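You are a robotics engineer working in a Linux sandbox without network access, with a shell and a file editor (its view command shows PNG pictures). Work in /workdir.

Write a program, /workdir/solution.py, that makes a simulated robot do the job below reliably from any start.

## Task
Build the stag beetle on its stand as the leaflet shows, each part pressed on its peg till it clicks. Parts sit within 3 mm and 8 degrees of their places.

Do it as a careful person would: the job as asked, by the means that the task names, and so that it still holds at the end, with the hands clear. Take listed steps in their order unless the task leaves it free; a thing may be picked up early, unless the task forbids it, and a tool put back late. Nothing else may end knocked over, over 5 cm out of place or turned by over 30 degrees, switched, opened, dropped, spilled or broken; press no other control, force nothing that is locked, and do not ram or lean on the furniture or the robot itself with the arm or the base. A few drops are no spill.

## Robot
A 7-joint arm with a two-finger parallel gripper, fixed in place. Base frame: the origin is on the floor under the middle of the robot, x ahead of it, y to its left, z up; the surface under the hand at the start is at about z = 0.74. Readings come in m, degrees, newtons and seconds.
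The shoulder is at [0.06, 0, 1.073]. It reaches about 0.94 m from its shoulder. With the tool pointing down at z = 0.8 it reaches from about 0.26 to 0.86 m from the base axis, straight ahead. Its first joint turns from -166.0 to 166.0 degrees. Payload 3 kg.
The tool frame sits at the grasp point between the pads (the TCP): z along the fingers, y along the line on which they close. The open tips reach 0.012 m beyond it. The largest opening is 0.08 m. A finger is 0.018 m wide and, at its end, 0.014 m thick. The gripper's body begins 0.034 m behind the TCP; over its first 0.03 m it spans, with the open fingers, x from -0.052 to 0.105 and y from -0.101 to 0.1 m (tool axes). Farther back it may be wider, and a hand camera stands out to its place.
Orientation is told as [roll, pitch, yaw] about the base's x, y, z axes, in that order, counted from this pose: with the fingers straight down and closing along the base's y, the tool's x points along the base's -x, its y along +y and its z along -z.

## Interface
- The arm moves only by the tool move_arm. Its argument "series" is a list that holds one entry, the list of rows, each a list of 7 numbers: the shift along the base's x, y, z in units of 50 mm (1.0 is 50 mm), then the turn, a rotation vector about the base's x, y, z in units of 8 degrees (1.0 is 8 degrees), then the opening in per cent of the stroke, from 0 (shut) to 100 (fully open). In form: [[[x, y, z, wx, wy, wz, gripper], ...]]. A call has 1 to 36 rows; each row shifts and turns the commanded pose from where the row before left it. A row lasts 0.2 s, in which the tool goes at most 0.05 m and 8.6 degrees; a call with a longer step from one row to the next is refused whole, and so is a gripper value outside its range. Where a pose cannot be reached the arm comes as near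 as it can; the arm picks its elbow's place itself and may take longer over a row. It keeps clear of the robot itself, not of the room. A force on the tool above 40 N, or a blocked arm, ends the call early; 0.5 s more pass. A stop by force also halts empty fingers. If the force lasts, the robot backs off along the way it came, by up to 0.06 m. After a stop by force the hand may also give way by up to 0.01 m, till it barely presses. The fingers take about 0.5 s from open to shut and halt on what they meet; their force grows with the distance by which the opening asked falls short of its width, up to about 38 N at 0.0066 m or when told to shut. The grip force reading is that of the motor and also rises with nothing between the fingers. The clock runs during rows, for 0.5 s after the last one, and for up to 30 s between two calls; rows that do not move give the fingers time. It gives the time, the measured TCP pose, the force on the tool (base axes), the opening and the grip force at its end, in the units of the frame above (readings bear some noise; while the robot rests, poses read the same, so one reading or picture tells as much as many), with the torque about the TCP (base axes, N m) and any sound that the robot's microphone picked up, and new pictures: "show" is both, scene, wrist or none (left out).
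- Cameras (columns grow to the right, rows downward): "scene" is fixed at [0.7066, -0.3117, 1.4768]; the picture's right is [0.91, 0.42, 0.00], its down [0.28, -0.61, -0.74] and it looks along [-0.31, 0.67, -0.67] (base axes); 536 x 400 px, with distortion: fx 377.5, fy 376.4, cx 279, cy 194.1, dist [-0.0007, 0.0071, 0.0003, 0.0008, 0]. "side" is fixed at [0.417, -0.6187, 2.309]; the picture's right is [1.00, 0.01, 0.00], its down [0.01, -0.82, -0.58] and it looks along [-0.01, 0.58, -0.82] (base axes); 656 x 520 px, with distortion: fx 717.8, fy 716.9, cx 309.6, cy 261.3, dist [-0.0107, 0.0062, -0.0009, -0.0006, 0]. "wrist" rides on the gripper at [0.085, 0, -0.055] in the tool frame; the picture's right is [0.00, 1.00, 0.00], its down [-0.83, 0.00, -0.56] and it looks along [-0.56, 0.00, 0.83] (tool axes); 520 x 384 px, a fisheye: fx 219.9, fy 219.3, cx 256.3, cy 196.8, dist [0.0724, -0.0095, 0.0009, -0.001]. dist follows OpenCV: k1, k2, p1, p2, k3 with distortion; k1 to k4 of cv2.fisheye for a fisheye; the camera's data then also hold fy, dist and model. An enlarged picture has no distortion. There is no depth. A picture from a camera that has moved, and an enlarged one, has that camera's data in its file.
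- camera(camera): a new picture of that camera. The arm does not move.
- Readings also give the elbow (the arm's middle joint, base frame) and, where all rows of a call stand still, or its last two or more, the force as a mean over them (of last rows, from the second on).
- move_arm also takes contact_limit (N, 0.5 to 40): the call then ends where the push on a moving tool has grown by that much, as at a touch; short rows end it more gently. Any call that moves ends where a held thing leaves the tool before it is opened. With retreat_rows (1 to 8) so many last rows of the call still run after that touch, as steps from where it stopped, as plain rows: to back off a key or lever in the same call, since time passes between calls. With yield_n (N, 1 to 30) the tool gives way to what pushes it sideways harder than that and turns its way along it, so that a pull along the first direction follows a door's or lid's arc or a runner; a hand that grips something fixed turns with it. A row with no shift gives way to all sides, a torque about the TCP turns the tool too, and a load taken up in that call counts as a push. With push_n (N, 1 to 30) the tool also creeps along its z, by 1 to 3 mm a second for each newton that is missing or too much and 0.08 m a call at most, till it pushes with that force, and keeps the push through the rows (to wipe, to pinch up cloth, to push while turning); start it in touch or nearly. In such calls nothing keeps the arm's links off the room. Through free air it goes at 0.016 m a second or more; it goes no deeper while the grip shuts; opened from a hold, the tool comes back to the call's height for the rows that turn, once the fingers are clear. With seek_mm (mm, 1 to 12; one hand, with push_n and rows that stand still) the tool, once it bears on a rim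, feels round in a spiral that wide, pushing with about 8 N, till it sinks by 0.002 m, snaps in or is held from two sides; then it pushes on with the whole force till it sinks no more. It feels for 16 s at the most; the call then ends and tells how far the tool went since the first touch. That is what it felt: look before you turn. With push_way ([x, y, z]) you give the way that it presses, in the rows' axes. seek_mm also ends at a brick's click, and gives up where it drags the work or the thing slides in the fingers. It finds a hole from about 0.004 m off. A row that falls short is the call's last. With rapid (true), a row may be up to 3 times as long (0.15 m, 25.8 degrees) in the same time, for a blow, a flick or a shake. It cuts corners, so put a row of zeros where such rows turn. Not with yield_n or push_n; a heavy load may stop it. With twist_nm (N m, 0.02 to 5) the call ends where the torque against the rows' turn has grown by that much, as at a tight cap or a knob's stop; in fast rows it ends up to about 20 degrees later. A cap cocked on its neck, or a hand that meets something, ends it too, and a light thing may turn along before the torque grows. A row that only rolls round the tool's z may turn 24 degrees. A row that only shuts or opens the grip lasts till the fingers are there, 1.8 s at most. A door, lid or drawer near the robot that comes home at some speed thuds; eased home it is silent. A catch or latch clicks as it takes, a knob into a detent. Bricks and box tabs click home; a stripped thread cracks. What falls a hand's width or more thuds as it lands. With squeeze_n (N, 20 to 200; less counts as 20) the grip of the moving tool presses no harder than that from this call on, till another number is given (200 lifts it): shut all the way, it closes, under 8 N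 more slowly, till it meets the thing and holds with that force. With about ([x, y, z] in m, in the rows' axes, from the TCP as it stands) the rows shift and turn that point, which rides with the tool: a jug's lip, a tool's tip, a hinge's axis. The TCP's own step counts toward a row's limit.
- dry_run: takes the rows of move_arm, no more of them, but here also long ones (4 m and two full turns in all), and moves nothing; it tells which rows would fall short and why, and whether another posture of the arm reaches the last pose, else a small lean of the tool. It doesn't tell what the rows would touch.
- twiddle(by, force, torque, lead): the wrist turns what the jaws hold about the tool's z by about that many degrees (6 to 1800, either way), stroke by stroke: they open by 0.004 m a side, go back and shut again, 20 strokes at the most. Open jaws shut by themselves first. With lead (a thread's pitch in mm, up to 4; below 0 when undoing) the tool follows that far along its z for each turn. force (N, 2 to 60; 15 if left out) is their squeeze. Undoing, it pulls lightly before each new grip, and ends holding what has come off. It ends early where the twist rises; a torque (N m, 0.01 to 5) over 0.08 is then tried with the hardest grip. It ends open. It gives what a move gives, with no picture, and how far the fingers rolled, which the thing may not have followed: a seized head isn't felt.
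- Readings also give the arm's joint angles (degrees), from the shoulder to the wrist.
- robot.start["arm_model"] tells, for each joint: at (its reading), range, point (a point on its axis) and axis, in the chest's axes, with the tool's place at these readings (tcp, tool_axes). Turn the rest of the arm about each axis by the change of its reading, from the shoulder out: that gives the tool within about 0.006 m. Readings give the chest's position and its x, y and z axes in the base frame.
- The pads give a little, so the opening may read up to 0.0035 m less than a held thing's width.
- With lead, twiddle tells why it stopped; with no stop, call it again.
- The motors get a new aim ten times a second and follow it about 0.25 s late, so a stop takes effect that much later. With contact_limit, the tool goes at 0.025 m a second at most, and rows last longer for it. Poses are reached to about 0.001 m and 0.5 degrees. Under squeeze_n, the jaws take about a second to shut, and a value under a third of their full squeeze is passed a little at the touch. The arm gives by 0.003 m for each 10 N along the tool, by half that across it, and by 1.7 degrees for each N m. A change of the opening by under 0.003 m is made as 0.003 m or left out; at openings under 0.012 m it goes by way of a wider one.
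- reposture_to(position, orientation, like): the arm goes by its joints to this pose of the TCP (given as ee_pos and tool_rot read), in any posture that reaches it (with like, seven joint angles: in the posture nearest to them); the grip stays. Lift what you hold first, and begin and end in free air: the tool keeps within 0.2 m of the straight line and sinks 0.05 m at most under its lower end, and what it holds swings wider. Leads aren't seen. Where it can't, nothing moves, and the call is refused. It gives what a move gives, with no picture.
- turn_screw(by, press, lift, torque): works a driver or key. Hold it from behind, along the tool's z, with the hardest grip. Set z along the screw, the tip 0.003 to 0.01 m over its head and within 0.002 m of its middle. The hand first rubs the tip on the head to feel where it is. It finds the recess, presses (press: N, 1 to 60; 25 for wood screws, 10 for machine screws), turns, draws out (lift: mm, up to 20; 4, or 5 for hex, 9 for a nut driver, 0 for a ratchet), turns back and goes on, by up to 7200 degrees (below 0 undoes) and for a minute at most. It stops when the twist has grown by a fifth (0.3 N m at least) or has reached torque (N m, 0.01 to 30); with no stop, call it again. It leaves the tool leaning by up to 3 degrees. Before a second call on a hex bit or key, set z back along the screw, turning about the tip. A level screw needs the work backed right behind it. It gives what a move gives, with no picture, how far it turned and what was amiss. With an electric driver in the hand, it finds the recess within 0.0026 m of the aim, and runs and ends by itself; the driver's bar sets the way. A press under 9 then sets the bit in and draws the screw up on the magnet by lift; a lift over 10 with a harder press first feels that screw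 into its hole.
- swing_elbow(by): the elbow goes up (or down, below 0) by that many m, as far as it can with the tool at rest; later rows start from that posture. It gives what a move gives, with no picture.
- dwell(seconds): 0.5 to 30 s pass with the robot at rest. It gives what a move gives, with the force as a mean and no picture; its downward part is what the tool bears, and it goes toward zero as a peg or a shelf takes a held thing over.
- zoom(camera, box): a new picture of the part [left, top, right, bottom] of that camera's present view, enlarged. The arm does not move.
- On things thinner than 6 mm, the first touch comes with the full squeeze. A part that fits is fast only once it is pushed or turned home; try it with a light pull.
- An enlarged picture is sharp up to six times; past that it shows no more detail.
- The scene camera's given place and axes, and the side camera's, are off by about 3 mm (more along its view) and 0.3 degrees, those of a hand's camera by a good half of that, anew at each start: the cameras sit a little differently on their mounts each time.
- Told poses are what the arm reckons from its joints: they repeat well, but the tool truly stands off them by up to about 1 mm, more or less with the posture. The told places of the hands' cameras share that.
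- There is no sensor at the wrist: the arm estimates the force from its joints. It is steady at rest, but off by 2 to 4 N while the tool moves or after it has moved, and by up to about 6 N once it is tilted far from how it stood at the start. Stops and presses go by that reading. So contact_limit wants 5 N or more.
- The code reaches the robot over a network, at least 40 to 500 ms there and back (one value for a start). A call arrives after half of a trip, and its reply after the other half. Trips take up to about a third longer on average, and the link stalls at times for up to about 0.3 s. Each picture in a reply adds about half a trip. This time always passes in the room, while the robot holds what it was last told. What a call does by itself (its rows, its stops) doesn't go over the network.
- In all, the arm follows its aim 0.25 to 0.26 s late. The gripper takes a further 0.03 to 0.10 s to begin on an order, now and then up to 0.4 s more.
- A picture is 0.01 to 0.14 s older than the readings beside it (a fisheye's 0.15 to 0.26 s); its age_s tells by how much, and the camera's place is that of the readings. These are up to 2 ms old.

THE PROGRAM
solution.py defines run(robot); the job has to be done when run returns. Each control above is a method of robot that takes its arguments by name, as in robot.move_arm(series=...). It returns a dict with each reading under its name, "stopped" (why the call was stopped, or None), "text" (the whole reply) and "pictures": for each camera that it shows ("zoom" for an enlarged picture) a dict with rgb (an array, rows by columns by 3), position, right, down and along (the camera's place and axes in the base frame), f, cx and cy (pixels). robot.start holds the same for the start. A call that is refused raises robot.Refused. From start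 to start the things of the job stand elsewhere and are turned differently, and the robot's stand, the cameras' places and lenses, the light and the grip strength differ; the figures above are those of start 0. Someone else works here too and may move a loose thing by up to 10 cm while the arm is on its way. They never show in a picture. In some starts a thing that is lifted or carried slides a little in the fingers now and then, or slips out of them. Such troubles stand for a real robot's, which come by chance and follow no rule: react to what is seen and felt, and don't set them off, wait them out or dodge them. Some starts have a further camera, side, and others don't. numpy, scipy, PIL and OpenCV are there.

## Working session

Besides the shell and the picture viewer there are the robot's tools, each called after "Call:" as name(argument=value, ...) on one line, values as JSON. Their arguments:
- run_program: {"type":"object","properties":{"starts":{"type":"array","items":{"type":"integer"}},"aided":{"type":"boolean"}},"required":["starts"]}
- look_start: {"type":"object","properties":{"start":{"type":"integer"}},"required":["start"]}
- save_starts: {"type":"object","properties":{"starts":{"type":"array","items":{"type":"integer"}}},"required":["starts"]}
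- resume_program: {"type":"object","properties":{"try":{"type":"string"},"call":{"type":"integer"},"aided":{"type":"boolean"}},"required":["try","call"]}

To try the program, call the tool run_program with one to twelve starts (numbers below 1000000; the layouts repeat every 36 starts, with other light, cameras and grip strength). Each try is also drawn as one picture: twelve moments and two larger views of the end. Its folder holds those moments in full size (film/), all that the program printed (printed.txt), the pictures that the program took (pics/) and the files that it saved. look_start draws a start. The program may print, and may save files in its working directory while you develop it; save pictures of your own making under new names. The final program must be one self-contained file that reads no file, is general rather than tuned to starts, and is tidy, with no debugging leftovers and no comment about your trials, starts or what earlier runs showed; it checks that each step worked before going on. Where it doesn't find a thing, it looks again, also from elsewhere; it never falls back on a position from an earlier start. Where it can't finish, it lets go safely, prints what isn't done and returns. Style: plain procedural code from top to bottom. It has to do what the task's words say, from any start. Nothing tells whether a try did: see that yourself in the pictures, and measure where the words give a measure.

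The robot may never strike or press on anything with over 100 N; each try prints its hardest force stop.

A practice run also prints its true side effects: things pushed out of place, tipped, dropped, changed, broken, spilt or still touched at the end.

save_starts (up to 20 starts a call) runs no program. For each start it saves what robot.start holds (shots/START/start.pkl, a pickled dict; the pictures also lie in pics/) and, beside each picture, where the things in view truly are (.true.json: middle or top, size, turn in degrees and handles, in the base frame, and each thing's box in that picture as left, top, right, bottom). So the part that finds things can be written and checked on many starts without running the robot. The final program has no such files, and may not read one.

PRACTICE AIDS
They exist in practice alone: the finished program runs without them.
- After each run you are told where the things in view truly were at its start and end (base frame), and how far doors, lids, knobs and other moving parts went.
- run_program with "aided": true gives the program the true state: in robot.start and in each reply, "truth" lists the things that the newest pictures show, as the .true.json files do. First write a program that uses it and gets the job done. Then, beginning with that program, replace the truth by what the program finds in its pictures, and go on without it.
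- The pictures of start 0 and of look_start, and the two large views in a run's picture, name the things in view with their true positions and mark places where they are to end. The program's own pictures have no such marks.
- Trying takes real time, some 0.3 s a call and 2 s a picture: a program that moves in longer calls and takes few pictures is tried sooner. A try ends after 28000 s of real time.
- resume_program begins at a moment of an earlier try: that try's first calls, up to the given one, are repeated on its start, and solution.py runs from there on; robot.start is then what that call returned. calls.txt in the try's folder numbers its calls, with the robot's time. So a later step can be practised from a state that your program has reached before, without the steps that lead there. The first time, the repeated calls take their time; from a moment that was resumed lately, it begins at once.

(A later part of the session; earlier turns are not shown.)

```bash
cd /workdir && cat src/d_arm.py src/e_find.py
```

```text
# ---------------------------------------------------------------- reach and room

TABLE = 740.0
SHOULDER = np.array([60.0, 0.0, 1073.0])
UPPER_ARM, FOREARM = 326.6, 392.8

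# Boxes in the tool frame, as (x0, x1, y0, y1, z0, z1).
HAND = [(-19, 19, -101, 101, -70, -34), (-25, 25, -104, 104, -125, -70), (-33, 33, -90, 90, -145, -98),
        (-33, 33, -55, 55, -100, -70), (-52, -19, -17, 17, -80, -36), (72, 110, -14, 14, -85, -47),
        (25, 75, -6, 6, -100, -62), (-46, 46, -22, 22, -280, -100), (-22, 22, -46, 46, -280, -100),
        (-37, 37, -37, 37, -280, -100)]


def posture(T):
    """With the elbow up: the wrist's centre, its distance from the shoulder, and the last joint's angle.

    The distance is infinite where the hand would have to bend back beyond the forearm's line.
    """
    flange, down = apply(T, (0, 0, -207)), T[:3, 2]
    forearm = flange - SHOULDER
    for _ in range(3):
        out = forearm - (forearm @ down) * down
        out /= np.linalg.norm(out)
        wrist = flange - 88 * out
        span = np.linalg.norm(wrist - SHOULDER)
        line = (wrist - SHOULDER) / span
        up = np.array([0, 0, 1.0]) - line[2] * line
        bend = np.arccos(np.clip((FOREARM ** 2 + span ** 2 - UPPER_ARM ** 2) / (2 * FOREARM * span), -1, 1)) - 0.21
        forearm = np.cos(bend) * line - np.sin(bend) * up / np.linalg.norm(up)
        if forearm @ out < 0.1:
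            span = np.inf
            break
    return wrist, span, wrap(np.degrees(np.arctan2(out @ T[:3, 1], -out @ T[:3, 0])) + 45) - 45


def reachable(T):
    _, span, last_joint = posture(T)
    return 208 < span < 706 and -203 < last_joint < 113


def box_gap(points, box):
    """The least distance of the points from a box; below zero where one is inside."""
    if not len(points):
        return np.inf
    low, high = np.array(box[0::2]), np.array(box[1::2])
    out = np.maximum(low - points, points - high)
    gap = out.max(1)
    close = gap < gap.min() * 1.5
    return gap.min() if gap.min() <= 0 else np.linalg.norm(np.maximum(out[close], 0), axis=1).min()


def box_corners(boxes):
    return np.array([(x, y, z) for b in boxes for x in b[0:2] for y in b[2:4] for z in b[4:6]], float)


HAND_CORNERS = box_corners(HAND)


def finger_boxes(narrowest, widest):
    """The room that the fingers take between two openings."""
    a, b = narrowest / 2, widest / 2
    right = [(-9, 9, a, b + 14, -6, 12), (-10, 10, a, b + 20, -14, -6), (-11, 11, a, b + 26, -34, -14)]
    return right + [(x0, x1, -y1, -y0, z0, z1) for x0, x1, y0, y1, z0, z1 in right]


def things_as_points(job, without=()):
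    return np.vstack([np.zeros((0, 3))] + [apply(T, SURFACES[name]) for name, T in job["poses"].items()
                                           if name not in without])


def obstacles(job, without=()):
    return np.vstack([things_as_points(job, without), job["room"]])


def near(points, middle, radius):
    return points[(abs(points[:, 0] - middle[0]) < radius) & (abs(points[:, 1] - middle[1]) < radius)]


def hand_gap(job, T, points):
    """How far the hand and the wrist keep from the points, the wall and the table."""
    mat, wrist = job["mat"], posture(T)[0]
    corners = apply(T, HAND_CORNERS)
    points = points[points[:, 2] > min(corners[:, 2].min() - 25, wrist[2] - 90)]
    local = apply(inverse(T), near(points, apply(T, (0, 0, -120)), 230))
    local = local[(abs(local[:, :2]) < 135).all(1) & (local[:, 2] < -5) & (local[:, 2] > -310)]
    return min(min(box_gap(local, box) for box in HAND),
               np.linalg.norm((near(points, wrist, 140) - wrist) * (1, 1, 1.5), axis=1).min(initial=140) - 105,
               job["wall"] - apply(inverse(mat), corners)[:, 1].max(),
               job["wall"] - apply(inverse(mat), wrist)[1] - 105,
               min(corners[:, 2].min() + 3, wrist[2] - 70) - mat[2, 3])


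def boxes_gap(job, T, boxes, points):
    """How far boxes in the tool frame keep from the points and the wall."""
    corners = apply(T, box_corners(boxes))
    points = points[((points > corners.min(0) - 20) & (points < corners.max(0) + 20)).all(1)]
    local = apply(inverse(T), points)
    return min(20, *(box_gap(local, box) for box in boxes),
               job["wall"] - apply(inverse(job["mat"]), corners)[:, 1].max())


def has_room(job, T, narrowest, widest, points):
    fingers = finger_boxes(narrowest, widest)
    beside = points[points[:, 2] > apply(T, box_corners(fingers))[:, 2].min() + 1]
    return boxes_gap(job, T, fingers, beside) > 0 and hand_gap(job, T, points) > 1


# ---------------------------------------------------------------- moving

def note(job, reply):
    T = pose(*np.array(reply["ee_pos"]) * 1000)
    T[:3, :3] = Rotation.from_euler("xyz", reply["tool_rot"], degrees=True).as_matrix()
    job["tool"], job["width"], job["joints"] = T @ DOWN, reply["grip_width"] * 1000, reply["joint angles"]
    job["force"] = np.array(reply.get("mean force", reply["wrist_force"]))
    job["clicked"] |= "snap" in str(reply.get("heard", ""))


def between(A, B, step):
    """Poses from A to B, turning the way that the last joint allows."""
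    ends = []
    for T in (A, B):
        upright = T @ DOWN
        yaw = yaw_of(upright)
        turned = np.degrees(np.arctan2(T[1, 3], T[0, 3] - SHOULDER[0])) - posture(T)[2]
        ends.append(np.r_[T[:3, 3], turned + wrap(yaw - turned), rotation_of(upright @ pose(yaw=-yaw))])
    a, b = ends
    n = int(np.ceil(max(np.linalg.norm((b - a)[:3]) / step, np.linalg.norm((b - a)[3:]) / 7.5)))
    return [twist(v[:3], v[4:]) @ pose(yaw=v[3]) @ DOWN for v in np.linspace(a, b, n + 1)[1:]]


def move(job, targets, opening=None, rest=0, step=30.0, **options):
    """Goes through the poses and rests some rows. Tells whether nothing stopped the arm."""
    if opening is not None:
        job["opening"] = float(np.clip(opening, 0, 80))
    path = [job["aim"]]
    for target in targets:
        path += between(path[-1], target, step)
    path += path[-1:] * max(rest, len(path) == 1)
    rows = [[*map(float, (b - a)[:3, 3] / 50), *map(float, rotation_of(b @ inverse(a)) / 8), job["opening"] / 0.8]
            for a, b in zip(path, path[1:])]
    for first in range(0, len(rows), 36):
        reply = job["robot"].move_arm(series=[rows[first:first + 36]], **options)
        note(job, reply)
        if reply["stopped"] or "out of reach" in reply["text"]:
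            job["aim"] = job["tool"]
            return False
    job["aim"] = path[-1]
    return True


def led(job, T):
    """The pose to ask for so that the tool, which trails its aim a little, comes to T."""
    return pose(*np.clip((job["aim"] - job["tool"])[:3, 3], (-3, -3, -4), 3)) @ T


def hug_ground(way, gap):
    """The way with each pose as low as leaves room there and at the poses next to it."""
    heights = []
    for T in way:
        z = TABLE + 150
        wanted = min(gap(raised(T, z - T[2, 3])) - 6, 15)
        while z > TABLE + 8 and gap(raised(T, z - 6 - T[2, 3])) > wanted:
            z -= 6
        heights.append(z)
    return [raised(T, z - T[2, 3]) for T, z in zip(way, ndimage.maximum_filter1d(heights, 3))]


def travel(job, target, opening=None, rest=2):
    """Goes to a pose by the shortest of a few routes that keeps clear of everything; with a part, low and gently."""
    points = np.vstack([things_as_points(job, [job["held"]])[::4], job["room"]])
    boxes, tree = finger_boxes(0, max(job["width"], opening or 0)), KDTree(points)

    def gap(T):
        least = min(hand_gap(job, T, points), boxes_gap(job, T, boxes, points), 3 * (712 - posture(T)[1]))
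        if job["held"]:
            load = apply(T @ job["in hand"], SURFACES[job["held"]][::6])
            free = min(tree.query(load, distance_upper_bound=20)[0].min(), load[:, 2].min() - job["mat"][2, 3])
            least = min(least, 1.7 * (free - 2), job["wall"] - apply(inverse(job["mat"]), load)[:, 1].max())
        return least

    def inwards(T, height, inset):
        x, y, z = apply(inverse(job["mat"]), T[:3, 3])
        place = apply(job["mat"], (np.clip(x, inset - 520, 520 - inset), min(y, 220 - inset), max(z, height)))
        return pose(*place - T[:3, 3]) @ (fingers_down(T) if inset > 130 else T)

    def poses_along(route, step):
        return [T for a, b in zip([job["aim"]] + route, route) for T in between(a, b, step)]

    if posture(target)[1] > 712 or not has_room(job, target, 0, job["width"] if opening is None else opening, points):
        return False
    first, last = gap(job["aim"]) - 1, gap(target) - 1
    low_routes = [(0, 0), (0, 130), (0, 220)] if job["held"] else [(0, 0)]
    ends = [fingers_down(raised(T, 40)) if tilt_of(T @ DOWN) > 52 else T for T in (job["aim"], target)]
    best = (-np.inf, None)
    for height, inset in low_routes + [(110, 0), (110, 130), (130, 220), (200, 130), (200, 260), (300, 260)]:
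        route = [ends[0], *(inwards(T, height, inset) for T in ends if height + inset), ends[1], target]
        if job["held"] and not height:
            route = hug_ground([job["aim"]] + poses_along(route, 15), gap) + [target]
        way, share = poses_along(route, 20), np.inf
        for k, T in enumerate(way):
            wanted = min(15, first + 2 * max(k - 2, 0), last + 2 * max(len(way) - k - 4, 0))
            share = min(share, 1 + (gap(T) - wanted) / max(wanted - 2, 2))
            if share <= best[0]:
                break
        if share > best[0]:
            best = (share, route)
        if share >= (0.5 if job["held"] else 1):
            break
    arrived = best[0] > 0 and move(job, best[1], opening, rest, 18 if job["held"] else 30)
    job["aim"] = job["tool"]
    return arrived


def home_pose(job):
    """A pose high over the front of the mat."""
    heading = np.degrees(np.arctan2(job["mat"][1, 3], job["mat"][0, 3]))
    return pose(yaw=heading) @ hand_pose(460, 0, TABLE + 260, 45)


def straighten_arm(job):
    """Brings the elbow back into the plane of the arm if it has strayed far out of it."""
    home = home_pose(job)
    if abs(job["joints"][2]) > 65 and (travel(job, home) or travel(job, home)):
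        yaw = float(yaw_of(home @ DOWN))
        with suppress(job["robot"].Refused):
            note(job, job["robot"].reposture_to(position=(home[:3, 3] / 1000).tolist(), orientation=[0, 0, yaw],
                                                like=[yaw - 45, 0, 0, 140, 0, 50, -45]))
            job["aim"] = job["tool"]


def wrist_view(job, T):
    return {**job["lens"], "pose": T @ job["mount"]}


def disc(middle, radius):
    ring = np.radians(np.arange(0, 360, 30))
    return middle + radius * np.c_[np.cos(ring), np.sin(ring), 0 * ring]


def photograph(job, points):
    """An enlarged picture from the hand's camera of the part of its view that holds the points."""
    pixels = project(wrist_view(job, job["tool"]), points)
    size = np.array(job["lens"]["rgb"].shape[1::-1])
    middle, half = (pixels.max(0) + pixels.min(0)) / 2, np.clip(np.ptp(pixels, axis=0) / 2, 44, 160)
    middle = np.clip(middle, 44, size - 44)
    box = np.r_[np.maximum(middle - half, 0), np.minimum(middle + half, size)]
    reply = job["robot"].zoom(camera="wrist", box=[int(v) for v in box])
    job["clicked"] |= "snap" in str(reply.get("heard", ""))
    view = view_of(reply["pictures"]["zoom"])
    view["pose"] = view["pose"] @ job["correction"]
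    view["fingers"] = [("finger", job["tool"] @ pose(yaw=yaw) @ pose(y=job["width"] / 2)) for yaw in (0, 180)]
    expose(view, job["cast"])
    return view


def look_at(job, point, radius, distance, yaw=None, slant=0.0):
    """Photographs a disc around a point from as near to straight above as there is room for."""
    straighten_arm(job)
    mat, yaw = job["mat"], yaw_of(job["aim"] @ DOWN) if yaw is None else yaw
    inward = np.r_[SHOULDER[:2] - point[:2], 0]
    sides = [inward / np.linalg.norm(inward), -mat[:3, 1]]
    half_angle = np.degrees(np.arctan(radius / distance))
    choices = []
    for turn in range(-180, 180, 20):
        for lean in (-10, 0, 10, 18, 26):
            T = hand_pose(0, 0, 0, yaw + turn, lean)
            eye = (T @ job["mount"])[:3, 3]
            for off in (0, 10, 20, 30, 40):
                for side in sides[:1 + (off > 0)]:
                    way = side * np.tan(np.radians(off)) + (0, 0, 1)
                    way = way - pose(yaw=yaw + turn)[:3, 0] * np.tan(np.radians(slant))
                    way /= np.linalg.norm(way)
                    x, y, z = -way @ (T @ job["mount"])[:3, :3]
                    if -46 + half_angle < np.degrees(np.arctan2(y, z)) < 13 - half_angle * 0.7 and abs(x) < 0.5:
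                        cost = off + 0.12 * abs(turn) + 0.1 * abs(lean) + 10 * np.hypot(x, y)
                        choices.append((cost, pose(*point + way * distance - eye) @ T))
    points = np.vstack([things_as_points(job, [job["held"]])[::4], job["room"]])
    tries = 0
    for _, T in sorted(choices, key=lambda c: c[0]):
        if (reachable(T) and hand_gap(job, T, points) > 20
                and boxes_gap(job, T, finger_boxes(0, 80), points) > 12):
            if travel(job, T):
                return photograph(job, disc(point, radius))
            tries += 1
            if tries == 4:
                break
    return None


# ---------------------------------------------------------------- recognising parts

# The darkness of the words STAG BEETLE, in cells 1 mm wide and 2 mm high.
LETTERING = ["26353447351482115433411265461472332732332562447100273230",
             "26762149113568149113311176472482401934100560038000193400",
             "34363148225117526435611175373472242832411561047224273240"]


def tones(rgb, white):
    r, g, b = np.moveaxis(np.log(rgb / white + 0.08), -1, 0)
    return np.stack([r - g, g - b, (r + g + b) / 3], -1)


def expose(view, cast):
    """Notes the colour that the mat has in this picture, going by the mat and the wood in it."""
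    rgb = cv2.resize(view["rgb"], None, fx=0.2, fy=0.2, interpolation=cv2.INTER_AREA).reshape(-1, 3)
    view["white"] = cast * np.percentile(rgb.mean(1), 80)
    for _ in range(2):
        t = tones(rgb, view["white"])
        level = np.r_[t[(abs(t[:, :2]) < 0.045).all(1), 2] - 0.08,
                      t[(abs(t[:, :2] - PAINTS["wood"][:2]) < 0.07).all(1), 2] + 0.28]
        if len(level) > 100:
            view["white"] = view["white"] * np.exp(np.percentile(level, 60))


def likeness(t, colour):
    hue_a, hue_b, light, tolerance = PAINTS[colour]
    hue = ((t[..., 0] - hue_a) ** 2 + (t[..., 1] - hue_b) ** 2) / tolerance ** 2
    alike = np.exp(-0.5 * hue - 0.5 * (np.maximum(abs(t[..., 2] - light) - 0.2, 0) / 0.25) ** 2)
    glare = 0.8 * (t[..., 2] > 0.17) if colour == "label" else 0
    return np.maximum(alike, glare)


def middle_of(name):
    return (SURFACES[name].max(0) + SURFACES[name].min(0)) / 2


def radius_of(name):
    return np.linalg.norm(SURFACES[name] - middle_of(name), axis=1).max()


def painted_points(view, name, T, others=()):
    """For each colour of the shape, pixels well inside its visible patches."""
    pixels = project(view, apply(T, SURFACES[name]))
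    low, high = pixels.min(0).clip(0, 2000), pixels.max(0).clip(1, 2000)
    step = max(np.sqrt(np.prod(high - low)) / 90, 0.5)
    grid = plane_grid(np.arange(low[0], high[0] + step, step), np.arange(low[1], high[1] + step, step))[..., :2]
    depth, colours = first_hit(view, grid.reshape(-1, 2), [(name, T)])
    colours[first_hit(view, grid.reshape(-1, 2), others)[0] < depth] = ""
    patches = {}
    for colour in sorted(set(colours) & set(PAINTS)):
        patch = (colours.reshape(grid.shape[:2]) == colour) & in_picture(view, grid)
        inside = grid[cv2.erode(patch.astype(np.uint8), np.ones((3, 3)), borderValue=0) > 0]
        if len(inside) > 3:
            patches[colour] = inside
    return patches


def edge_share(view, name, T, others=()):
    """The share of the outline that lies on edges, and the length of outline in view, in mm."""
    scale = view["f"] / np.linalg.norm(apply(T, middle_of(name)) - view["pose"][:3, 3])
    slack = max(0.55 * scale, 1.0)
    points, _, edges, weight = nearest_edges(view, name, T, others, np.ceil(2 * slack))
    miss = np.linalg.norm(project(view, apply(T, points)) - edges, axis=1)
    return np.exp(-0.5 * (miss[weight > 0] / slack) ** 2).sum() / max(len(miss), 1), 3 * len(miss) / scale


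def agreement(view, name, T, others=()):
    """How well the picture shows the shape at this pose, from 0 to 1."""
    paint = [likeness(tones(sample(view["rgb"], pixels[None, ::len(pixels) // 500 + 1]), view["white"]), colour).mean()
             for colour, pixels in painted_points(view, name, T, others).items()]
    if not paint:
        return 0.0
    return edge_share(view, name, T, others)[0] * np.sqrt(np.mean(np.minimum(np.array(paint) / 0.6, 1)))


def settle(views, name, T, others=(), reach=7.0):
    """Fits a shape's place on the table and its turn about the upright, from a pose up to the reach off."""
    middle = pose(*apply(T, middle_of(name)))

    def moved(x):
        return middle @ pose(x[0], x[1], 0, x[2]) @ inverse(middle) @ T

    spread = (reach, reach, reach * 40 / radius_of(name))
    return moved(align(lambda x: [(v, name, moved(x), [*others, *v["fingers"]]) for v in views],
                       spread, (4, 3, 2), spread))


def template(name):
    """The top view as marks: (channel, weight, x, y), where a channel is a colour or an edge's direction."""
    middle = middle_of(name)
    view = {"pose": pose(*middle + (0, 0, 1000)) @ DOWN, "f": 2000.0, "cx": 300, "cy": 300,
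            "rgb": np.zeros((600, 600, 3))}
    points, normals, _ = outline(view, name, np.eye(4))
    picked = np.linspace(0, len(points) - 1, 44).astype(int)
    marks = [(np.degrees(np.arctan2(ny, -nx)), 0.5 / 44, *(p - middle)[:2])
             for p, (nx, ny) in zip(points[picked], normals[picked])]
    patches = painted_points(view, name, np.eye(4))
    for colour, pixels in patches.items():
        n = int(np.clip(np.sqrt(len(pixels)) / 2, 6, 18))
        picked = np.random.default_rng(0).choice(len(pixels), n)
        marks += [(colour, 0.5 / len(patches) / n, (300 - u) / 2, (v - 300) / 2) for u, v in pixels[picked]]
    return marks


def channels(view, points):
    """Maps of each colour's likeness and each edge direction, at every second point of a 1 mm grid."""
    rgb, seen = top_view(view, points)
    seen &= ~np.isfinite(first_hit(view, project(view, points[::4, ::4]).reshape(-1, 2), view["fingers"])[0]).reshape(
        points[::4, ::4].shape[:2]).repeat(4, 0).repeat(4, 1)[:len(seen), :seen.shape[1]]
    t = tones(cv2.GaussianBlur(rgb, (0, 0), 0.7), view["white"]).astype(np.float32)
    maps = {colour: cv2.dilate(likeness(t, colour) * seen, np.ones((3, 3))) for colour in PAINTS}
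    gx, gy = (cv2.Sobel(t * np.float32([1.5, 1.5, 1]), -1, *d) / 8 for d in ((1, 0), (0, 1)))
    xx, yy, xy = (gx * gx).sum(-1), (gy * gy).sum(-1), (gx * gy).sum(-1)
    strength, direction = np.clip(np.sqrt(xx + yy) / 0.08 - 0.2, 0, 1) * seen, np.arctan2(2 * xy, xx - yy)
    for k in range(12):
        fits = np.exp(6 * (np.cos(direction - np.radians(30 * k)) - 1))
        maps[k] = cv2.dilate((strength * fits).astype(np.float32), np.ones((4, 4)))
    return {key: np.pad((image[::2, ::2] * 255).astype(np.uint16), 90) for key, image in maps.items()}


def candidates(view, mat, templates):
    """For each name, the few (score, pose) at which its top view fits the picture best."""
    height, width = view["rgb"].shape[:2]
    ground = ground_behind(view, np.array([(0, 0), (width, 0), (0, height), (width, height)]), mat)
    low, high = np.maximum(ground.min(0), (-680, -230)), np.minimum(ground.max(0), (680, 280))
    found, maps = {name: [] for name in templates}, {}
    if (high - low < 20).any():
        return found
    for name, marks in templates.items():
        level = {"stand": 37, "name plate": 12}.get(name, 18 if name in MIDDLE_PARTS else 7)
        grid = plane_grid(np.arange(low[0], high[0]), np.arange(low[1], high[1]), level)
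        if level not in maps:
            maps[level] = channels(view, apply(mat, grid))
        grid = grid[::2, ::2]
        rows, columns = grid.shape[:2]
        peaks = []
        for yaw in range(0, 360, 5 if radius_of(name) > 45 else 8):
            total = np.zeros((rows, columns), np.uint16)
            spots = 90 + np.round(apply(pose(yaw=yaw), [(*m[2:], 0) for m in marks]) / 2).astype(int)
            for (key, weight, _, _), (u, v, _) in zip(marks, spots):
                key = key if key in PAINTS else round((key + yaw) / 15) % 12
                total += maps[level][key][v:v + rows, u:u + columns] * round(weight * 220)
            for _ in range(2):
                _, score, _, (u, v) = cv2.minMaxLoc(total)
                peaks.append((score / 255 / 220, *grid[v, u, :2], yaw))
                cv2.circle(total, (u, v), 10, 0, -1)
        kept = []
        for peak in sorted(peaks, reverse=True):
            if len(kept) < 4 and all(np.hypot(*np.subtract(peak, k)[1:3]) > 15 or abs(wrap(peak[3] - k[3])) > 25
                                     for k in kept):
                kept.append(peak)
        found[name] = [(score, mat @ pose(x, y, 0, yaw) @ pose(*-middle_of(name)[:2])) for score, x, y, yaw in kept]
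    return found


def lettering_match(view, T):
    """How well the name plate's words read the right way up at this pose, from -1 to 1."""
    label = top_view(view, apply(T, plane_grid(np.arange(-30, 30, 0.25), np.arange(5, -5, -0.25), 15)))[0]
    words = np.array([[int(c) for c in row] for row in LETTERING], np.float32).repeat(8, 0).repeat(4, 1)
    return cv2.matchTemplate(cv2.GaussianBlur(-label.sum(-1), (0, 0), 1.5), words, cv2.TM_CCOEFF_NORMED).max()


def readable(view, name, T):
    """The pose, turned about if that makes the name plate's words read the right way up."""
    return max(T, T @ pose(yaw=180), key=lambda U: lettering_match(view, U)) if name == "name plate" else T


def overlap(name, T, other, U):
    """Whether two things would lie in the same place."""
    if np.linalg.norm(apply(T, middle_of(name)) - apply(U, middle_of(other))) > radius_of(name) + radius_of(other):
        return False
    a, b = ({*map(tuple, apply(V, SURFACES[n])[:, :2] // 3)} for n, V in ((name, T), (other, U)))
    return len(a & b) > 0.4 * min(len(a), len(b))


def recognise(views, mat, names, known):
    """The poses of those named things that the pictures show, apart from where the known things lie."""
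    rough, templates = {name: [] for name in names}, {name: template(name) for name in names}
    for view in views:
        for name, found in candidates(view, mat, templates).items():
            rough[name] += [(score, T, view) for score, T in found]
    rated = []
    for name in names:
        free = [c for c in rough[name] if not any(overlap(name, c[1], *thing) for thing in known.items())]
        for _, T, view in sorted(free, key=lambda c: -c[0])[:8]:
            T = readable(view, name, settle([view], name, T))
            rated.append((agreement(view, name, T, view["fingers"]), name, T))
    poses = {}
    for score, name, T in sorted(rated, key=lambda r: -r[0]):
        if score > 0.45 and name not in poses and not any(overlap(name, T, *thing) for thing in poses.items()):
            poses[name] = T
    return poses
```

```bash
cd /workdir && cat src/f_survey.py src/f_x_fallen.py
```

```text
# ---------------------------------------------------------------- getting to know the table

WALL = 268.0


def leaflet(xs, foot):
    """Points on a tent-shaped leaflet whose front foot runs through the (xs, foot) of the mat's frame."""
    heights = np.arange(0, 301, 8)
    front = [(x, y + 0.145 * z, z) for x, y in zip(xs[::2], foot[::2]) for z in heights]
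    ends = [(xs[k], y, z) for k in (0, -1) for z in heights for y in np.arange(foot[k] + 0.145 * z, WALL, 8)]
    return np.array(front + ends)


def begin(robot):
    """The job's state, with a cautious guess of the room that holds until the room is measured."""
    job = {"robot": robot, "poses": {}, "fitted": [], "held": None, "correction": np.eye(4), "cast": np.ones(3),
           "opening": 80.0, "wall": WALL - 18, "mat": find_mat(robot.start["pictures"]), "failed": [], "lost": set(),
           "pulled": 0.0, "clicked": False, "on peg": None, "misses": 0, "guesses": {}, "levels": [], "stand levels": []}
    shape_stand([])
    note(job, robot.start)
    job["aim"] = job["tool"]
    job["lens"] = view_of(robot.start["pictures"]["wrist"])
    job["mount"] = inverse(job["tool"]) @ job["lens"]["pose"]
    xs = np.arange(-800, 801, 8)
    beside = plane_grid(np.r_[-700:-470:20, 480:701:20], np.arange(-160, 200, 20), 200).reshape(-1, 3)
    job["room"] = apply(job["mat"], np.vstack([leaflet(xs, 0 * xs + 155), beside]))
    return job


def overview(job):
    """Pictures from high above all along the table, and of each end from two more places."""
    mat, views, ends = job["mat"], [], []
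    side = np.sign(apply(inverse(mat), job["tool"][:3, 3])[0]) or 1
    for x in side * np.array([510, 350, 180, 0, -180, -350, -510]):
        view = look_at(job, apply(mat, (x, 35, 0)), 235, 400, yaw_of(mat) + 180)
        views += [view] if view else []
        if view and abs(x) > 500:
            ends.append([view])
            for shift in ((0, -75, 0), (-np.sign(x) * 65, 35, 0)):
                if travel(job, pose(*mat[:3, :3] @ shift) @ job["aim"]):
                    ends[-1].append(photograph(job, disc(apply(mat, (1.05 * x, -10, 30)), 175)))
    return views, ends


def colour_cast(views, mat):
    """The mat's hue under this light."""
    grid = apply(mat, plane_grid(np.arange(-410, 411, 5), np.arange(-140, 141, 5)))
    colours = np.vstack([rgb[seen & (rgb.max(-1) < 250)] for rgb, seen in (top_view(view, grid) for view in views)])
    return np.median(colours / (colours.mean(1, keepdims=True) + 1e-6), axis=0)


def calibrate(job):
    """Finds how the camera really sits on the hand, and the table's height, from pictures of the bare stand."""
    stand = job["poses"]["stand"]
    views = [look_at(job, apply(stand, (0, 30, DECK)), 55, 190, yaw_of(stand) + turn, slant)
             for turn, slant in ((160, 32), (90, 0), (90, 38), (20, 32))]
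    views = [view for view in views if view]
    if len(views) < 3:
        return False
    stand = settle(views, "stand", stand, reach=8)

    def setup(x):
        return [({**view, "pose": view["pose"] @ twist(x[:3], x[3:6])}, "stand", stand @ pose(*x[6:]), view["fingers"])
                for view in views]

    x = align(setup, (2, 2, 3, 0.2, 0.2, 0.2, 4, 4, 1, 2), (24, 18, 14, 10, 7, 5, 3, 2, 2))
    if min(edge_share(*item)[0] for item in setup(x)) < 0.5:
        return False
    job["correction"] = job["correction"] @ twist(x[:3], x[3:6])
    job["poses"]["stand"] = stand @ pose(*x[6:])
    job["mat"][2, 3] = job["poses"]["stand"][2, 3]
    return True


def back_strip(views, mat, xs, ys):
    """Where some picture shows bare wood behind the mat, and where all of them show paper."""
    grid = apply(mat, plane_grid(xs, ys))
    wood = np.zeros(grid.shape[:2], bool)
    paper = ~wood
    for view in views:
        rgb, seen = top_view(view, grid)
        t = tones(rgb, view["white"])
        warm = (t[..., 0] > 0.14) & (t[..., 1] > 0.15)
        wood |= seen & warm
        paper &= ~seen | (~warm & (t[..., 2] > -0.8))
    return wood, paper


def find_wall(job, views):
    """Squares the mat's frame up with the line along which the wood ends."""
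    xs, ys = np.r_[-530:-250:4, 250:530:4], np.arange(220, 300)
    wood = cv2.erode(back_strip(views, job["mat"], xs, ys)[0].astype(np.uint8), np.ones((9, 1)), anchor=(0, 8))
    edge = (wood * ys[:, None]).max(0)
    found = abs(edge - WALL) < 25
    if min(found[xs < 0].sum(), found[xs > 0].sum()) > 15:
        slope, middle = theilslopes(edge[found], xs[found], method="joint")[:2]
        job["mat"] = job["mat"] @ pose(0, middle - WALL, 0, np.degrees(slope))
        job["wall"] = WALL - 2


def find_leaflets(views, mat):
    """Points on the leaflets that stand behind the mat."""
    xs, ys = np.arange(-720, 721, 4), np.arange(163, WALL)
    paper = back_strip(views, mat, xs, ys)[1]
    paper[-1] = True
    foot = ndimage.median_filter(ys[paper.argmax(0)], 3)
    standing = ndimage.binary_closing(foot < WALL - 25, np.ones(9))
    runs = ndimage.label(ndimage.binary_opening(standing, np.ones(22)) | (abs(xs) < 170) | (abs(xs) > 640))[0]
    points = []
    for run, in ndimage.find_objects(runs):
        x, y = xs[run], foot[run]
        slope = np.clip(theilslopes(y, x)[0], -0.07, 0.07) if x[0] < 0 < x[-1] else 0
        x_wider = np.arange(x[0] - 4, x[-1] + 5, 4)
        points.append(leaflet(x_wider, min(np.percentile(y - slope * x, 25), 200) - 3 + slope * x_wider))
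    return apply(mat, np.vstack(points))


def edge_points(view, others, table):
    """The places of the picture's edges, found by matching it with the others height by height."""
    pixels = plane_grid(*(np.arange(0, n, 2) for n in view["rgb"].shape[1::-1]))[..., :2]
    way, eye = rays(view, pixels.reshape(-1, 2)).reshape(*pixels.shape[:2], 3), view["pose"][:3, 3]
    corners, heights = ([0, 0, -1, -1], [0, -1, 0, -1]), np.arange(-8, 190, 2.0)

    def detail(image):
        return image - cv2.blur(image, (5, 5))

    def product(a, b):
        return cv2.blur((a * b).sum(-1), (5, 5))

    own = detail(sample(view["soft"], pixels))
    scores = np.zeros((len(heights), *pixels.shape[:2]), np.float32)
    for score, z in zip(scores, heights):
        plane = eye + way[corners] * ((table + z - eye[2]) / way[corners][:, 2:])
        for other in others:
            warp = cv2.getPerspectiveTransform(np.float32(project(other, plane)), np.float32(pixels[corners] / 2))
            theirs = detail(cv2.warpPerspective(other["soft"], warp, pixels.shape[1::-1]))
            score += 2 * product(own, theirs) / (product(own, own) + product(theirs, theirs) + 0.05) / len(others)
    best, z = scores.max(0), heights[scores.argmax(0)]
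    rival = np.where(abs(heights[:, None, None] - z) > 12, scores, -1).max(0)
    sure = (best > 0.6) & (best > rival + 0.08) & ((own * own).sum(-1) > 0.7 * product(own, own)) & (z > 6)
    return eye + way[sure] * ((table + z[sure] - eye[2]) / way[sure][:, 2])[:, None]


def find_neighbours(job, views):
    """Points on the things that stand beside the mat, filled in down to the table."""
    mat, parts = job["mat"], KDTree(things_as_points(job)[:, :2])
    clouds = [edge_points(view, [v for v in views if v is not view], mat[2, 3]) for view in views]
    points = np.vstack(clouds)
    seen_by = sum(KDTree(cloud).query(points)[0] < 5 for cloud in clouds)
    x, y, _ = apply(inverse(mat), points).T
    points = points[(seen_by > 1) & (abs(x) > 440) & (abs(y) < 170) & (parts.query(points[:, :2])[0] > 7)]
    tops = np.unique((points / 3).round() * 3, axis=0)
    columns = np.vstack([(tops / (3, 3, 9) - (0, 0, drop)).round() * (3, 3, 9) for drop in range(1, 21)])
    return np.vstack([tops, np.unique(columns[columns[:, 2] > mat[2, 3]], axis=0)])


def survey(job):
    """Finds the stand, the parts and what surrounds them. Tells whether the stand is there."""
    views, ends = overview(job)
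    if not views:
        return False
    everything = views + [view for end in ends for view in end[1:]]
    job["cast"] = colour_cast(views, job["mat"])
    for view in everything:
        expose(view, job["cast"])
    job["poses"] = recognise(views, job["mat"], ["stand"], {})
    told = inverse(job["correction"])
    if not job["poses"] or not calibrate(job):
        return False
    for view in everything:
        view["pose"] = view["pose"] @ told @ job["correction"]
    find_wall(job, views)
    job["poses"].update(recognise(views, job["mat"], ORDER, job["poses"]))
    job["room"] = np.vstack([find_leaflets(views, job["mat"])]
                            + [find_neighbours(job, end) for end in ends if len(end) > 1])
    return True


# ---------------------------------------------------------------- finding a part that has fallen

CELL = 4
SPIRAL = np.arange(2500)
DIRECTIONS = Rotation.from_euler("yz", np.c_[np.arccos(np.linspace(-1, 1, 2500)), 2.39996 * SPIRAL]).apply((0, 0, 1))
NEIGHBOURS = KDTree(DIRECTIONS).query(DIRECTIONS, 20)[1]


def resting_directions(name):
    """For each of the part's directions that may point down as it's let go, the one that does when it lies still."""
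    hulls = [ConvexHull(s["corners"]) for s in SHAPES[name]]
    centre = np.average([h.points.mean(0) for h in hulls], axis=0, weights=[h.volume for h in hulls])
    height = ((np.vstack([h.points for h in hulls]) - centre) @ DIRECTIONS.T).max(0)
    end = NEIGHBOURS[SPIRAL, height[NEIGHBOURS].argmin(1)]
    for _ in range(8):
        end = end[end]
    return DIRECTIONS[end]


def painted_skin(name, chance):
    """Points strewn over a part's outside, about its middle, with their normals and their colours' numbers."""
    rows = []
    for s in SHAPES[name]:
        points = surface_points([s], 1.5)
        for other in SHAPES[name]:
            if other is not s:
                points = points[(points @ other["planes"][:, :3].T + other["planes"][:, 3]).max(1) > 0.05]
        if s["colour"] in PAINTS:
            normals = s["planes"][(points @ s["planes"][:, :3].T + s["planes"][:, 3]).argmax(1), :3]
            rows += [(*p, *n, list(PAINTS).index(s["colour"])) for p, n in zip(points - middle_of(name), normals)]
    rows = chance.permutation(rows)
    return rows[:, :3], rows[:, 3:6], rows[:, 6].astype(int)


def evidence(view, colours, scene, mat):
    """For each colour, a coarse picture that is above zero where it shows and no known thing explains it.

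    The rarer one of the part's colours is, the more it counts. With the pictures come the known things' distances.
    """
    t = tones(cv2.resize(view["rgb"], None, fx=1 / CELL, fy=1 / CELL, interpolation=cv2.INTER_AREA), view["white"])
    pixels = (plane_grid(np.arange(t.shape[1]), np.arange(t.shape[0]))[..., :2] + 0.5) * CELL - 0.5
    depth, shown = (a.reshape(t.shape[:2]) for a in first_hit(view, pixels.reshape(-1, 2), scene))
    alike = np.array([np.minimum(likeness(t, colour) / 0.4, 1) for colour in PAINTS])
    known = np.max([a * ndimage.binary_dilation(shown == c, np.ones((3, 3))) for a, c in zip(alike, PAINTS)], axis=0)
    share = np.bincount(colours, minlength=len(PAINTS))[:, None, None] / len(colours)
    own = (alike * (share > 0)).max(0)
    ground = ground_behind(view, pixels.reshape(-1, 2), mat).reshape(pixels.shape)
    weight = (1 - known) * np.where((abs(ground - (0, 20)) < (445, 200)).all(-1), 1, 0.15)
    return np.minimum(1.6 * own - 1, 0) + weight * (0.3 * own + 0.7 * alike / np.sqrt(share + 0.03)), depth


def evidence_at(view, maps, points, colours):
    """The evidence for its colour behind each point, none where a known thing hides it, and its cell's number."""
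    value, depth = maps
    pixels = project(view, points)
    u, v = np.moveaxis((pixels / CELL).astype(int).clip(0, np.array(depth.shape[::-1]) - 1), -1, 0)
    seen = in_picture(view, pixels) & (np.linalg.norm(points - view["pose"][:3, 3], axis=-1) < depth[v, u] + 3)
    return value[colours, v, u] * seen, v * depth.shape[1] + u


def likely_poses(job, name, views, point):
    """Poses around a point in which the part's outside covers the most evidence, found by trial and error."""
    chance, table = np.random.default_rng(len(job["failed"])), job["mat"][2, 3]
    scene = [(other, T) for other, T in job["poses"].items() if other != name and other not in job["lost"]]
    body, normals, colours = painted_skin(name, chance)
    maps = [evidence(view, colours, scene + view["fingers"], job["mat"]) for view in views]
    corners = body[ConvexHull(body).vertices]

    def rate(turns, places, count):
        """Lifts the places out of the table, and gives each pose's score."""
        places[:, 2] = np.maximum(places[:, 2], table - (turns[:, 2] @ corners.T).min(1))
        points, total = body[:count] @ turns.transpose(0, 2, 1) + places[:, None], 0
        for view, m in zip(views, maps):
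            value, cells = evidence_at(view, m, points, colours[:count])
            facing = np.einsum("ni,nij->nj", view["pose"][:3, 3] - places, turns) @ normals[:count].T > 0
            cells = np.where(facing, cells, -1)
            order = cells.argsort(1)
            fresh = np.diff(np.take_along_axis(cells, order, 1), prepend=-1) > 0
            total = total + (np.take_along_axis(value, order, 1) * fresh).sum(1)
        return total

    space = np.vstack([plane_grid(np.arange(-150, 151, 3), np.arange(-150, 151, 3), z).reshape(-1, 3)
                       for z in range(3, 100, 4)]) + (*point[:2], table)
    odds = np.exp(8 * np.mean([evidence_at(view, m, space, np.bincount(colours).argmax())[0]
                               for view, m in zip(views, maps)], axis=0))
    odds *= np.exp(-np.linalg.norm((space - point)[:, :2], axis=1) / 30)
    rests = np.array([Rotation.align_vectors([(0, 0, -1)], [down])[0].as_matrix()
                      for down in np.unique(resting_directions(name), axis=0)])
    turns = np.vstack([rests[chance.integers(len(rests), size=8000)], Rotation.random(8000, chance).as_matrix(),
                       Rotation.from_rotvec(chance.normal(0, 0.3, (8000, 3))).as_matrix()])
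    turns = Rotation.from_euler("z", chance.uniform(0, 7, (len(turns), 1))).as_matrix() @ turns
    places = space[chance.choice(len(space), len(turns), p=odds / odds.sum())]
    places -= np.einsum("nij,nj->ni", turns, body[chance.integers(len(body), size=len(turns))])
    scores = rate(turns, places, 100)
    for keep, count, sizes in ((700, 250, np.geomspace(9, 2.5, 36)), (150, 1500, np.geomspace(4, 0.7, 60))):
        best = np.argsort(-scores)[:keep]
        turns, places = turns[best], places[best]
        scores = rate(turns, places, count)
        for size in sizes:
            steps = chance.normal(0, size, (2, keep, 3)) * (chance.random((2, keep, 3)) < 0.5)
            trial = Rotation.from_rotvec(steps[0] * 1.5 / radius_of(name)).as_matrix() @ turns, places + steps[1]
            new = rate(*trial, count)
            better = new > scores
            turns[better], places[better], scores[better] = trial[0][better], trial[1][better], new[better]
    poses, outlines = [], []
    for k in np.argsort(-scores):
        placed = corners @ turns[k].T + places[k]
        if all(np.linalg.norm(placed - other, axis=1).mean() > 6 for other in outlines):
            outlines.append(placed)
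            poses.append(twist(places[k], Rotation.from_matrix(turns[k]).as_rotvec(True)) @ pose(*-middle_of(name)))
    return poses


def could_lie(job, name, T):
    """Whether a part at this pose would rest on something, without being sunk in it."""
    body = apply(T, SURFACES[name][::4])
    sunk, gaps = body[:, 2] < job["mat"][2, 3] - 4, [body[:, 2].min() - job["mat"][2, 3]]
    for other, U in around(job, name, T):
        local = apply(inverse(U), body)
        outside = np.min([(local @ s["planes"][:, :3].T + s["planes"][:, 3]).max(1) for s in SHAPES[other]], axis=0)
        sunk |= outside < -2
        gaps.append(outside.min())
    return sunk.mean() < 0.06 and min(gaps) < 7


def seek(job, name, views, point):
    """The best score and pose for a part that may lie any way round, on the table or on other things."""
    def fitted(T, coarse):
        return refit(views, name, T, around(job, name, T), T @ pose(*middle_of(name)), (4, 4, 4, 12, 12, 12),
                     (3, 3, 3, 12, 12, 12) if coarse > 1 else None, coarse)

    def rated(T):
        scenes = [(view, name, T, around(job, name, T) + view["fingers"]) for view in views]
        in_sight = sum(edge_share(*s)[1] for s in scenes) / (sum(edge_share(*s[:3])[1] for s in scenes) + 1)
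        return np.mean([agreement(*s) for s in scenes]) * min(in_sight / 0.7, 1) * could_lie(job, name, T), T

    fits = sorted((rated(fitted(T, 2)) for T in likely_poses(job, name, views, point)[:40]), key=lambda fit: -fit[0])
    fits = [rated(fitted(T, 1)) for _, T in fits[:5]]
    known = {other: T for other, T in job["poses"].items() if other not in [name, *job["lost"]]}
    flat = [pose(*T[:2, 3], job["mat"][2, 3], yaw_of(T)) for _, T in fits if tilt_of(T) < 25]
    for T in flat + list(recognise(views[:1], job["mat"], [name], known).values()):
        score, T = rated(readable(views[0], name, settle(views, name, T, around(job, name, T), 4)))
        fits.append((1.12 * score, T))
    return max(fits, key=lambda fit: fit[0])
```

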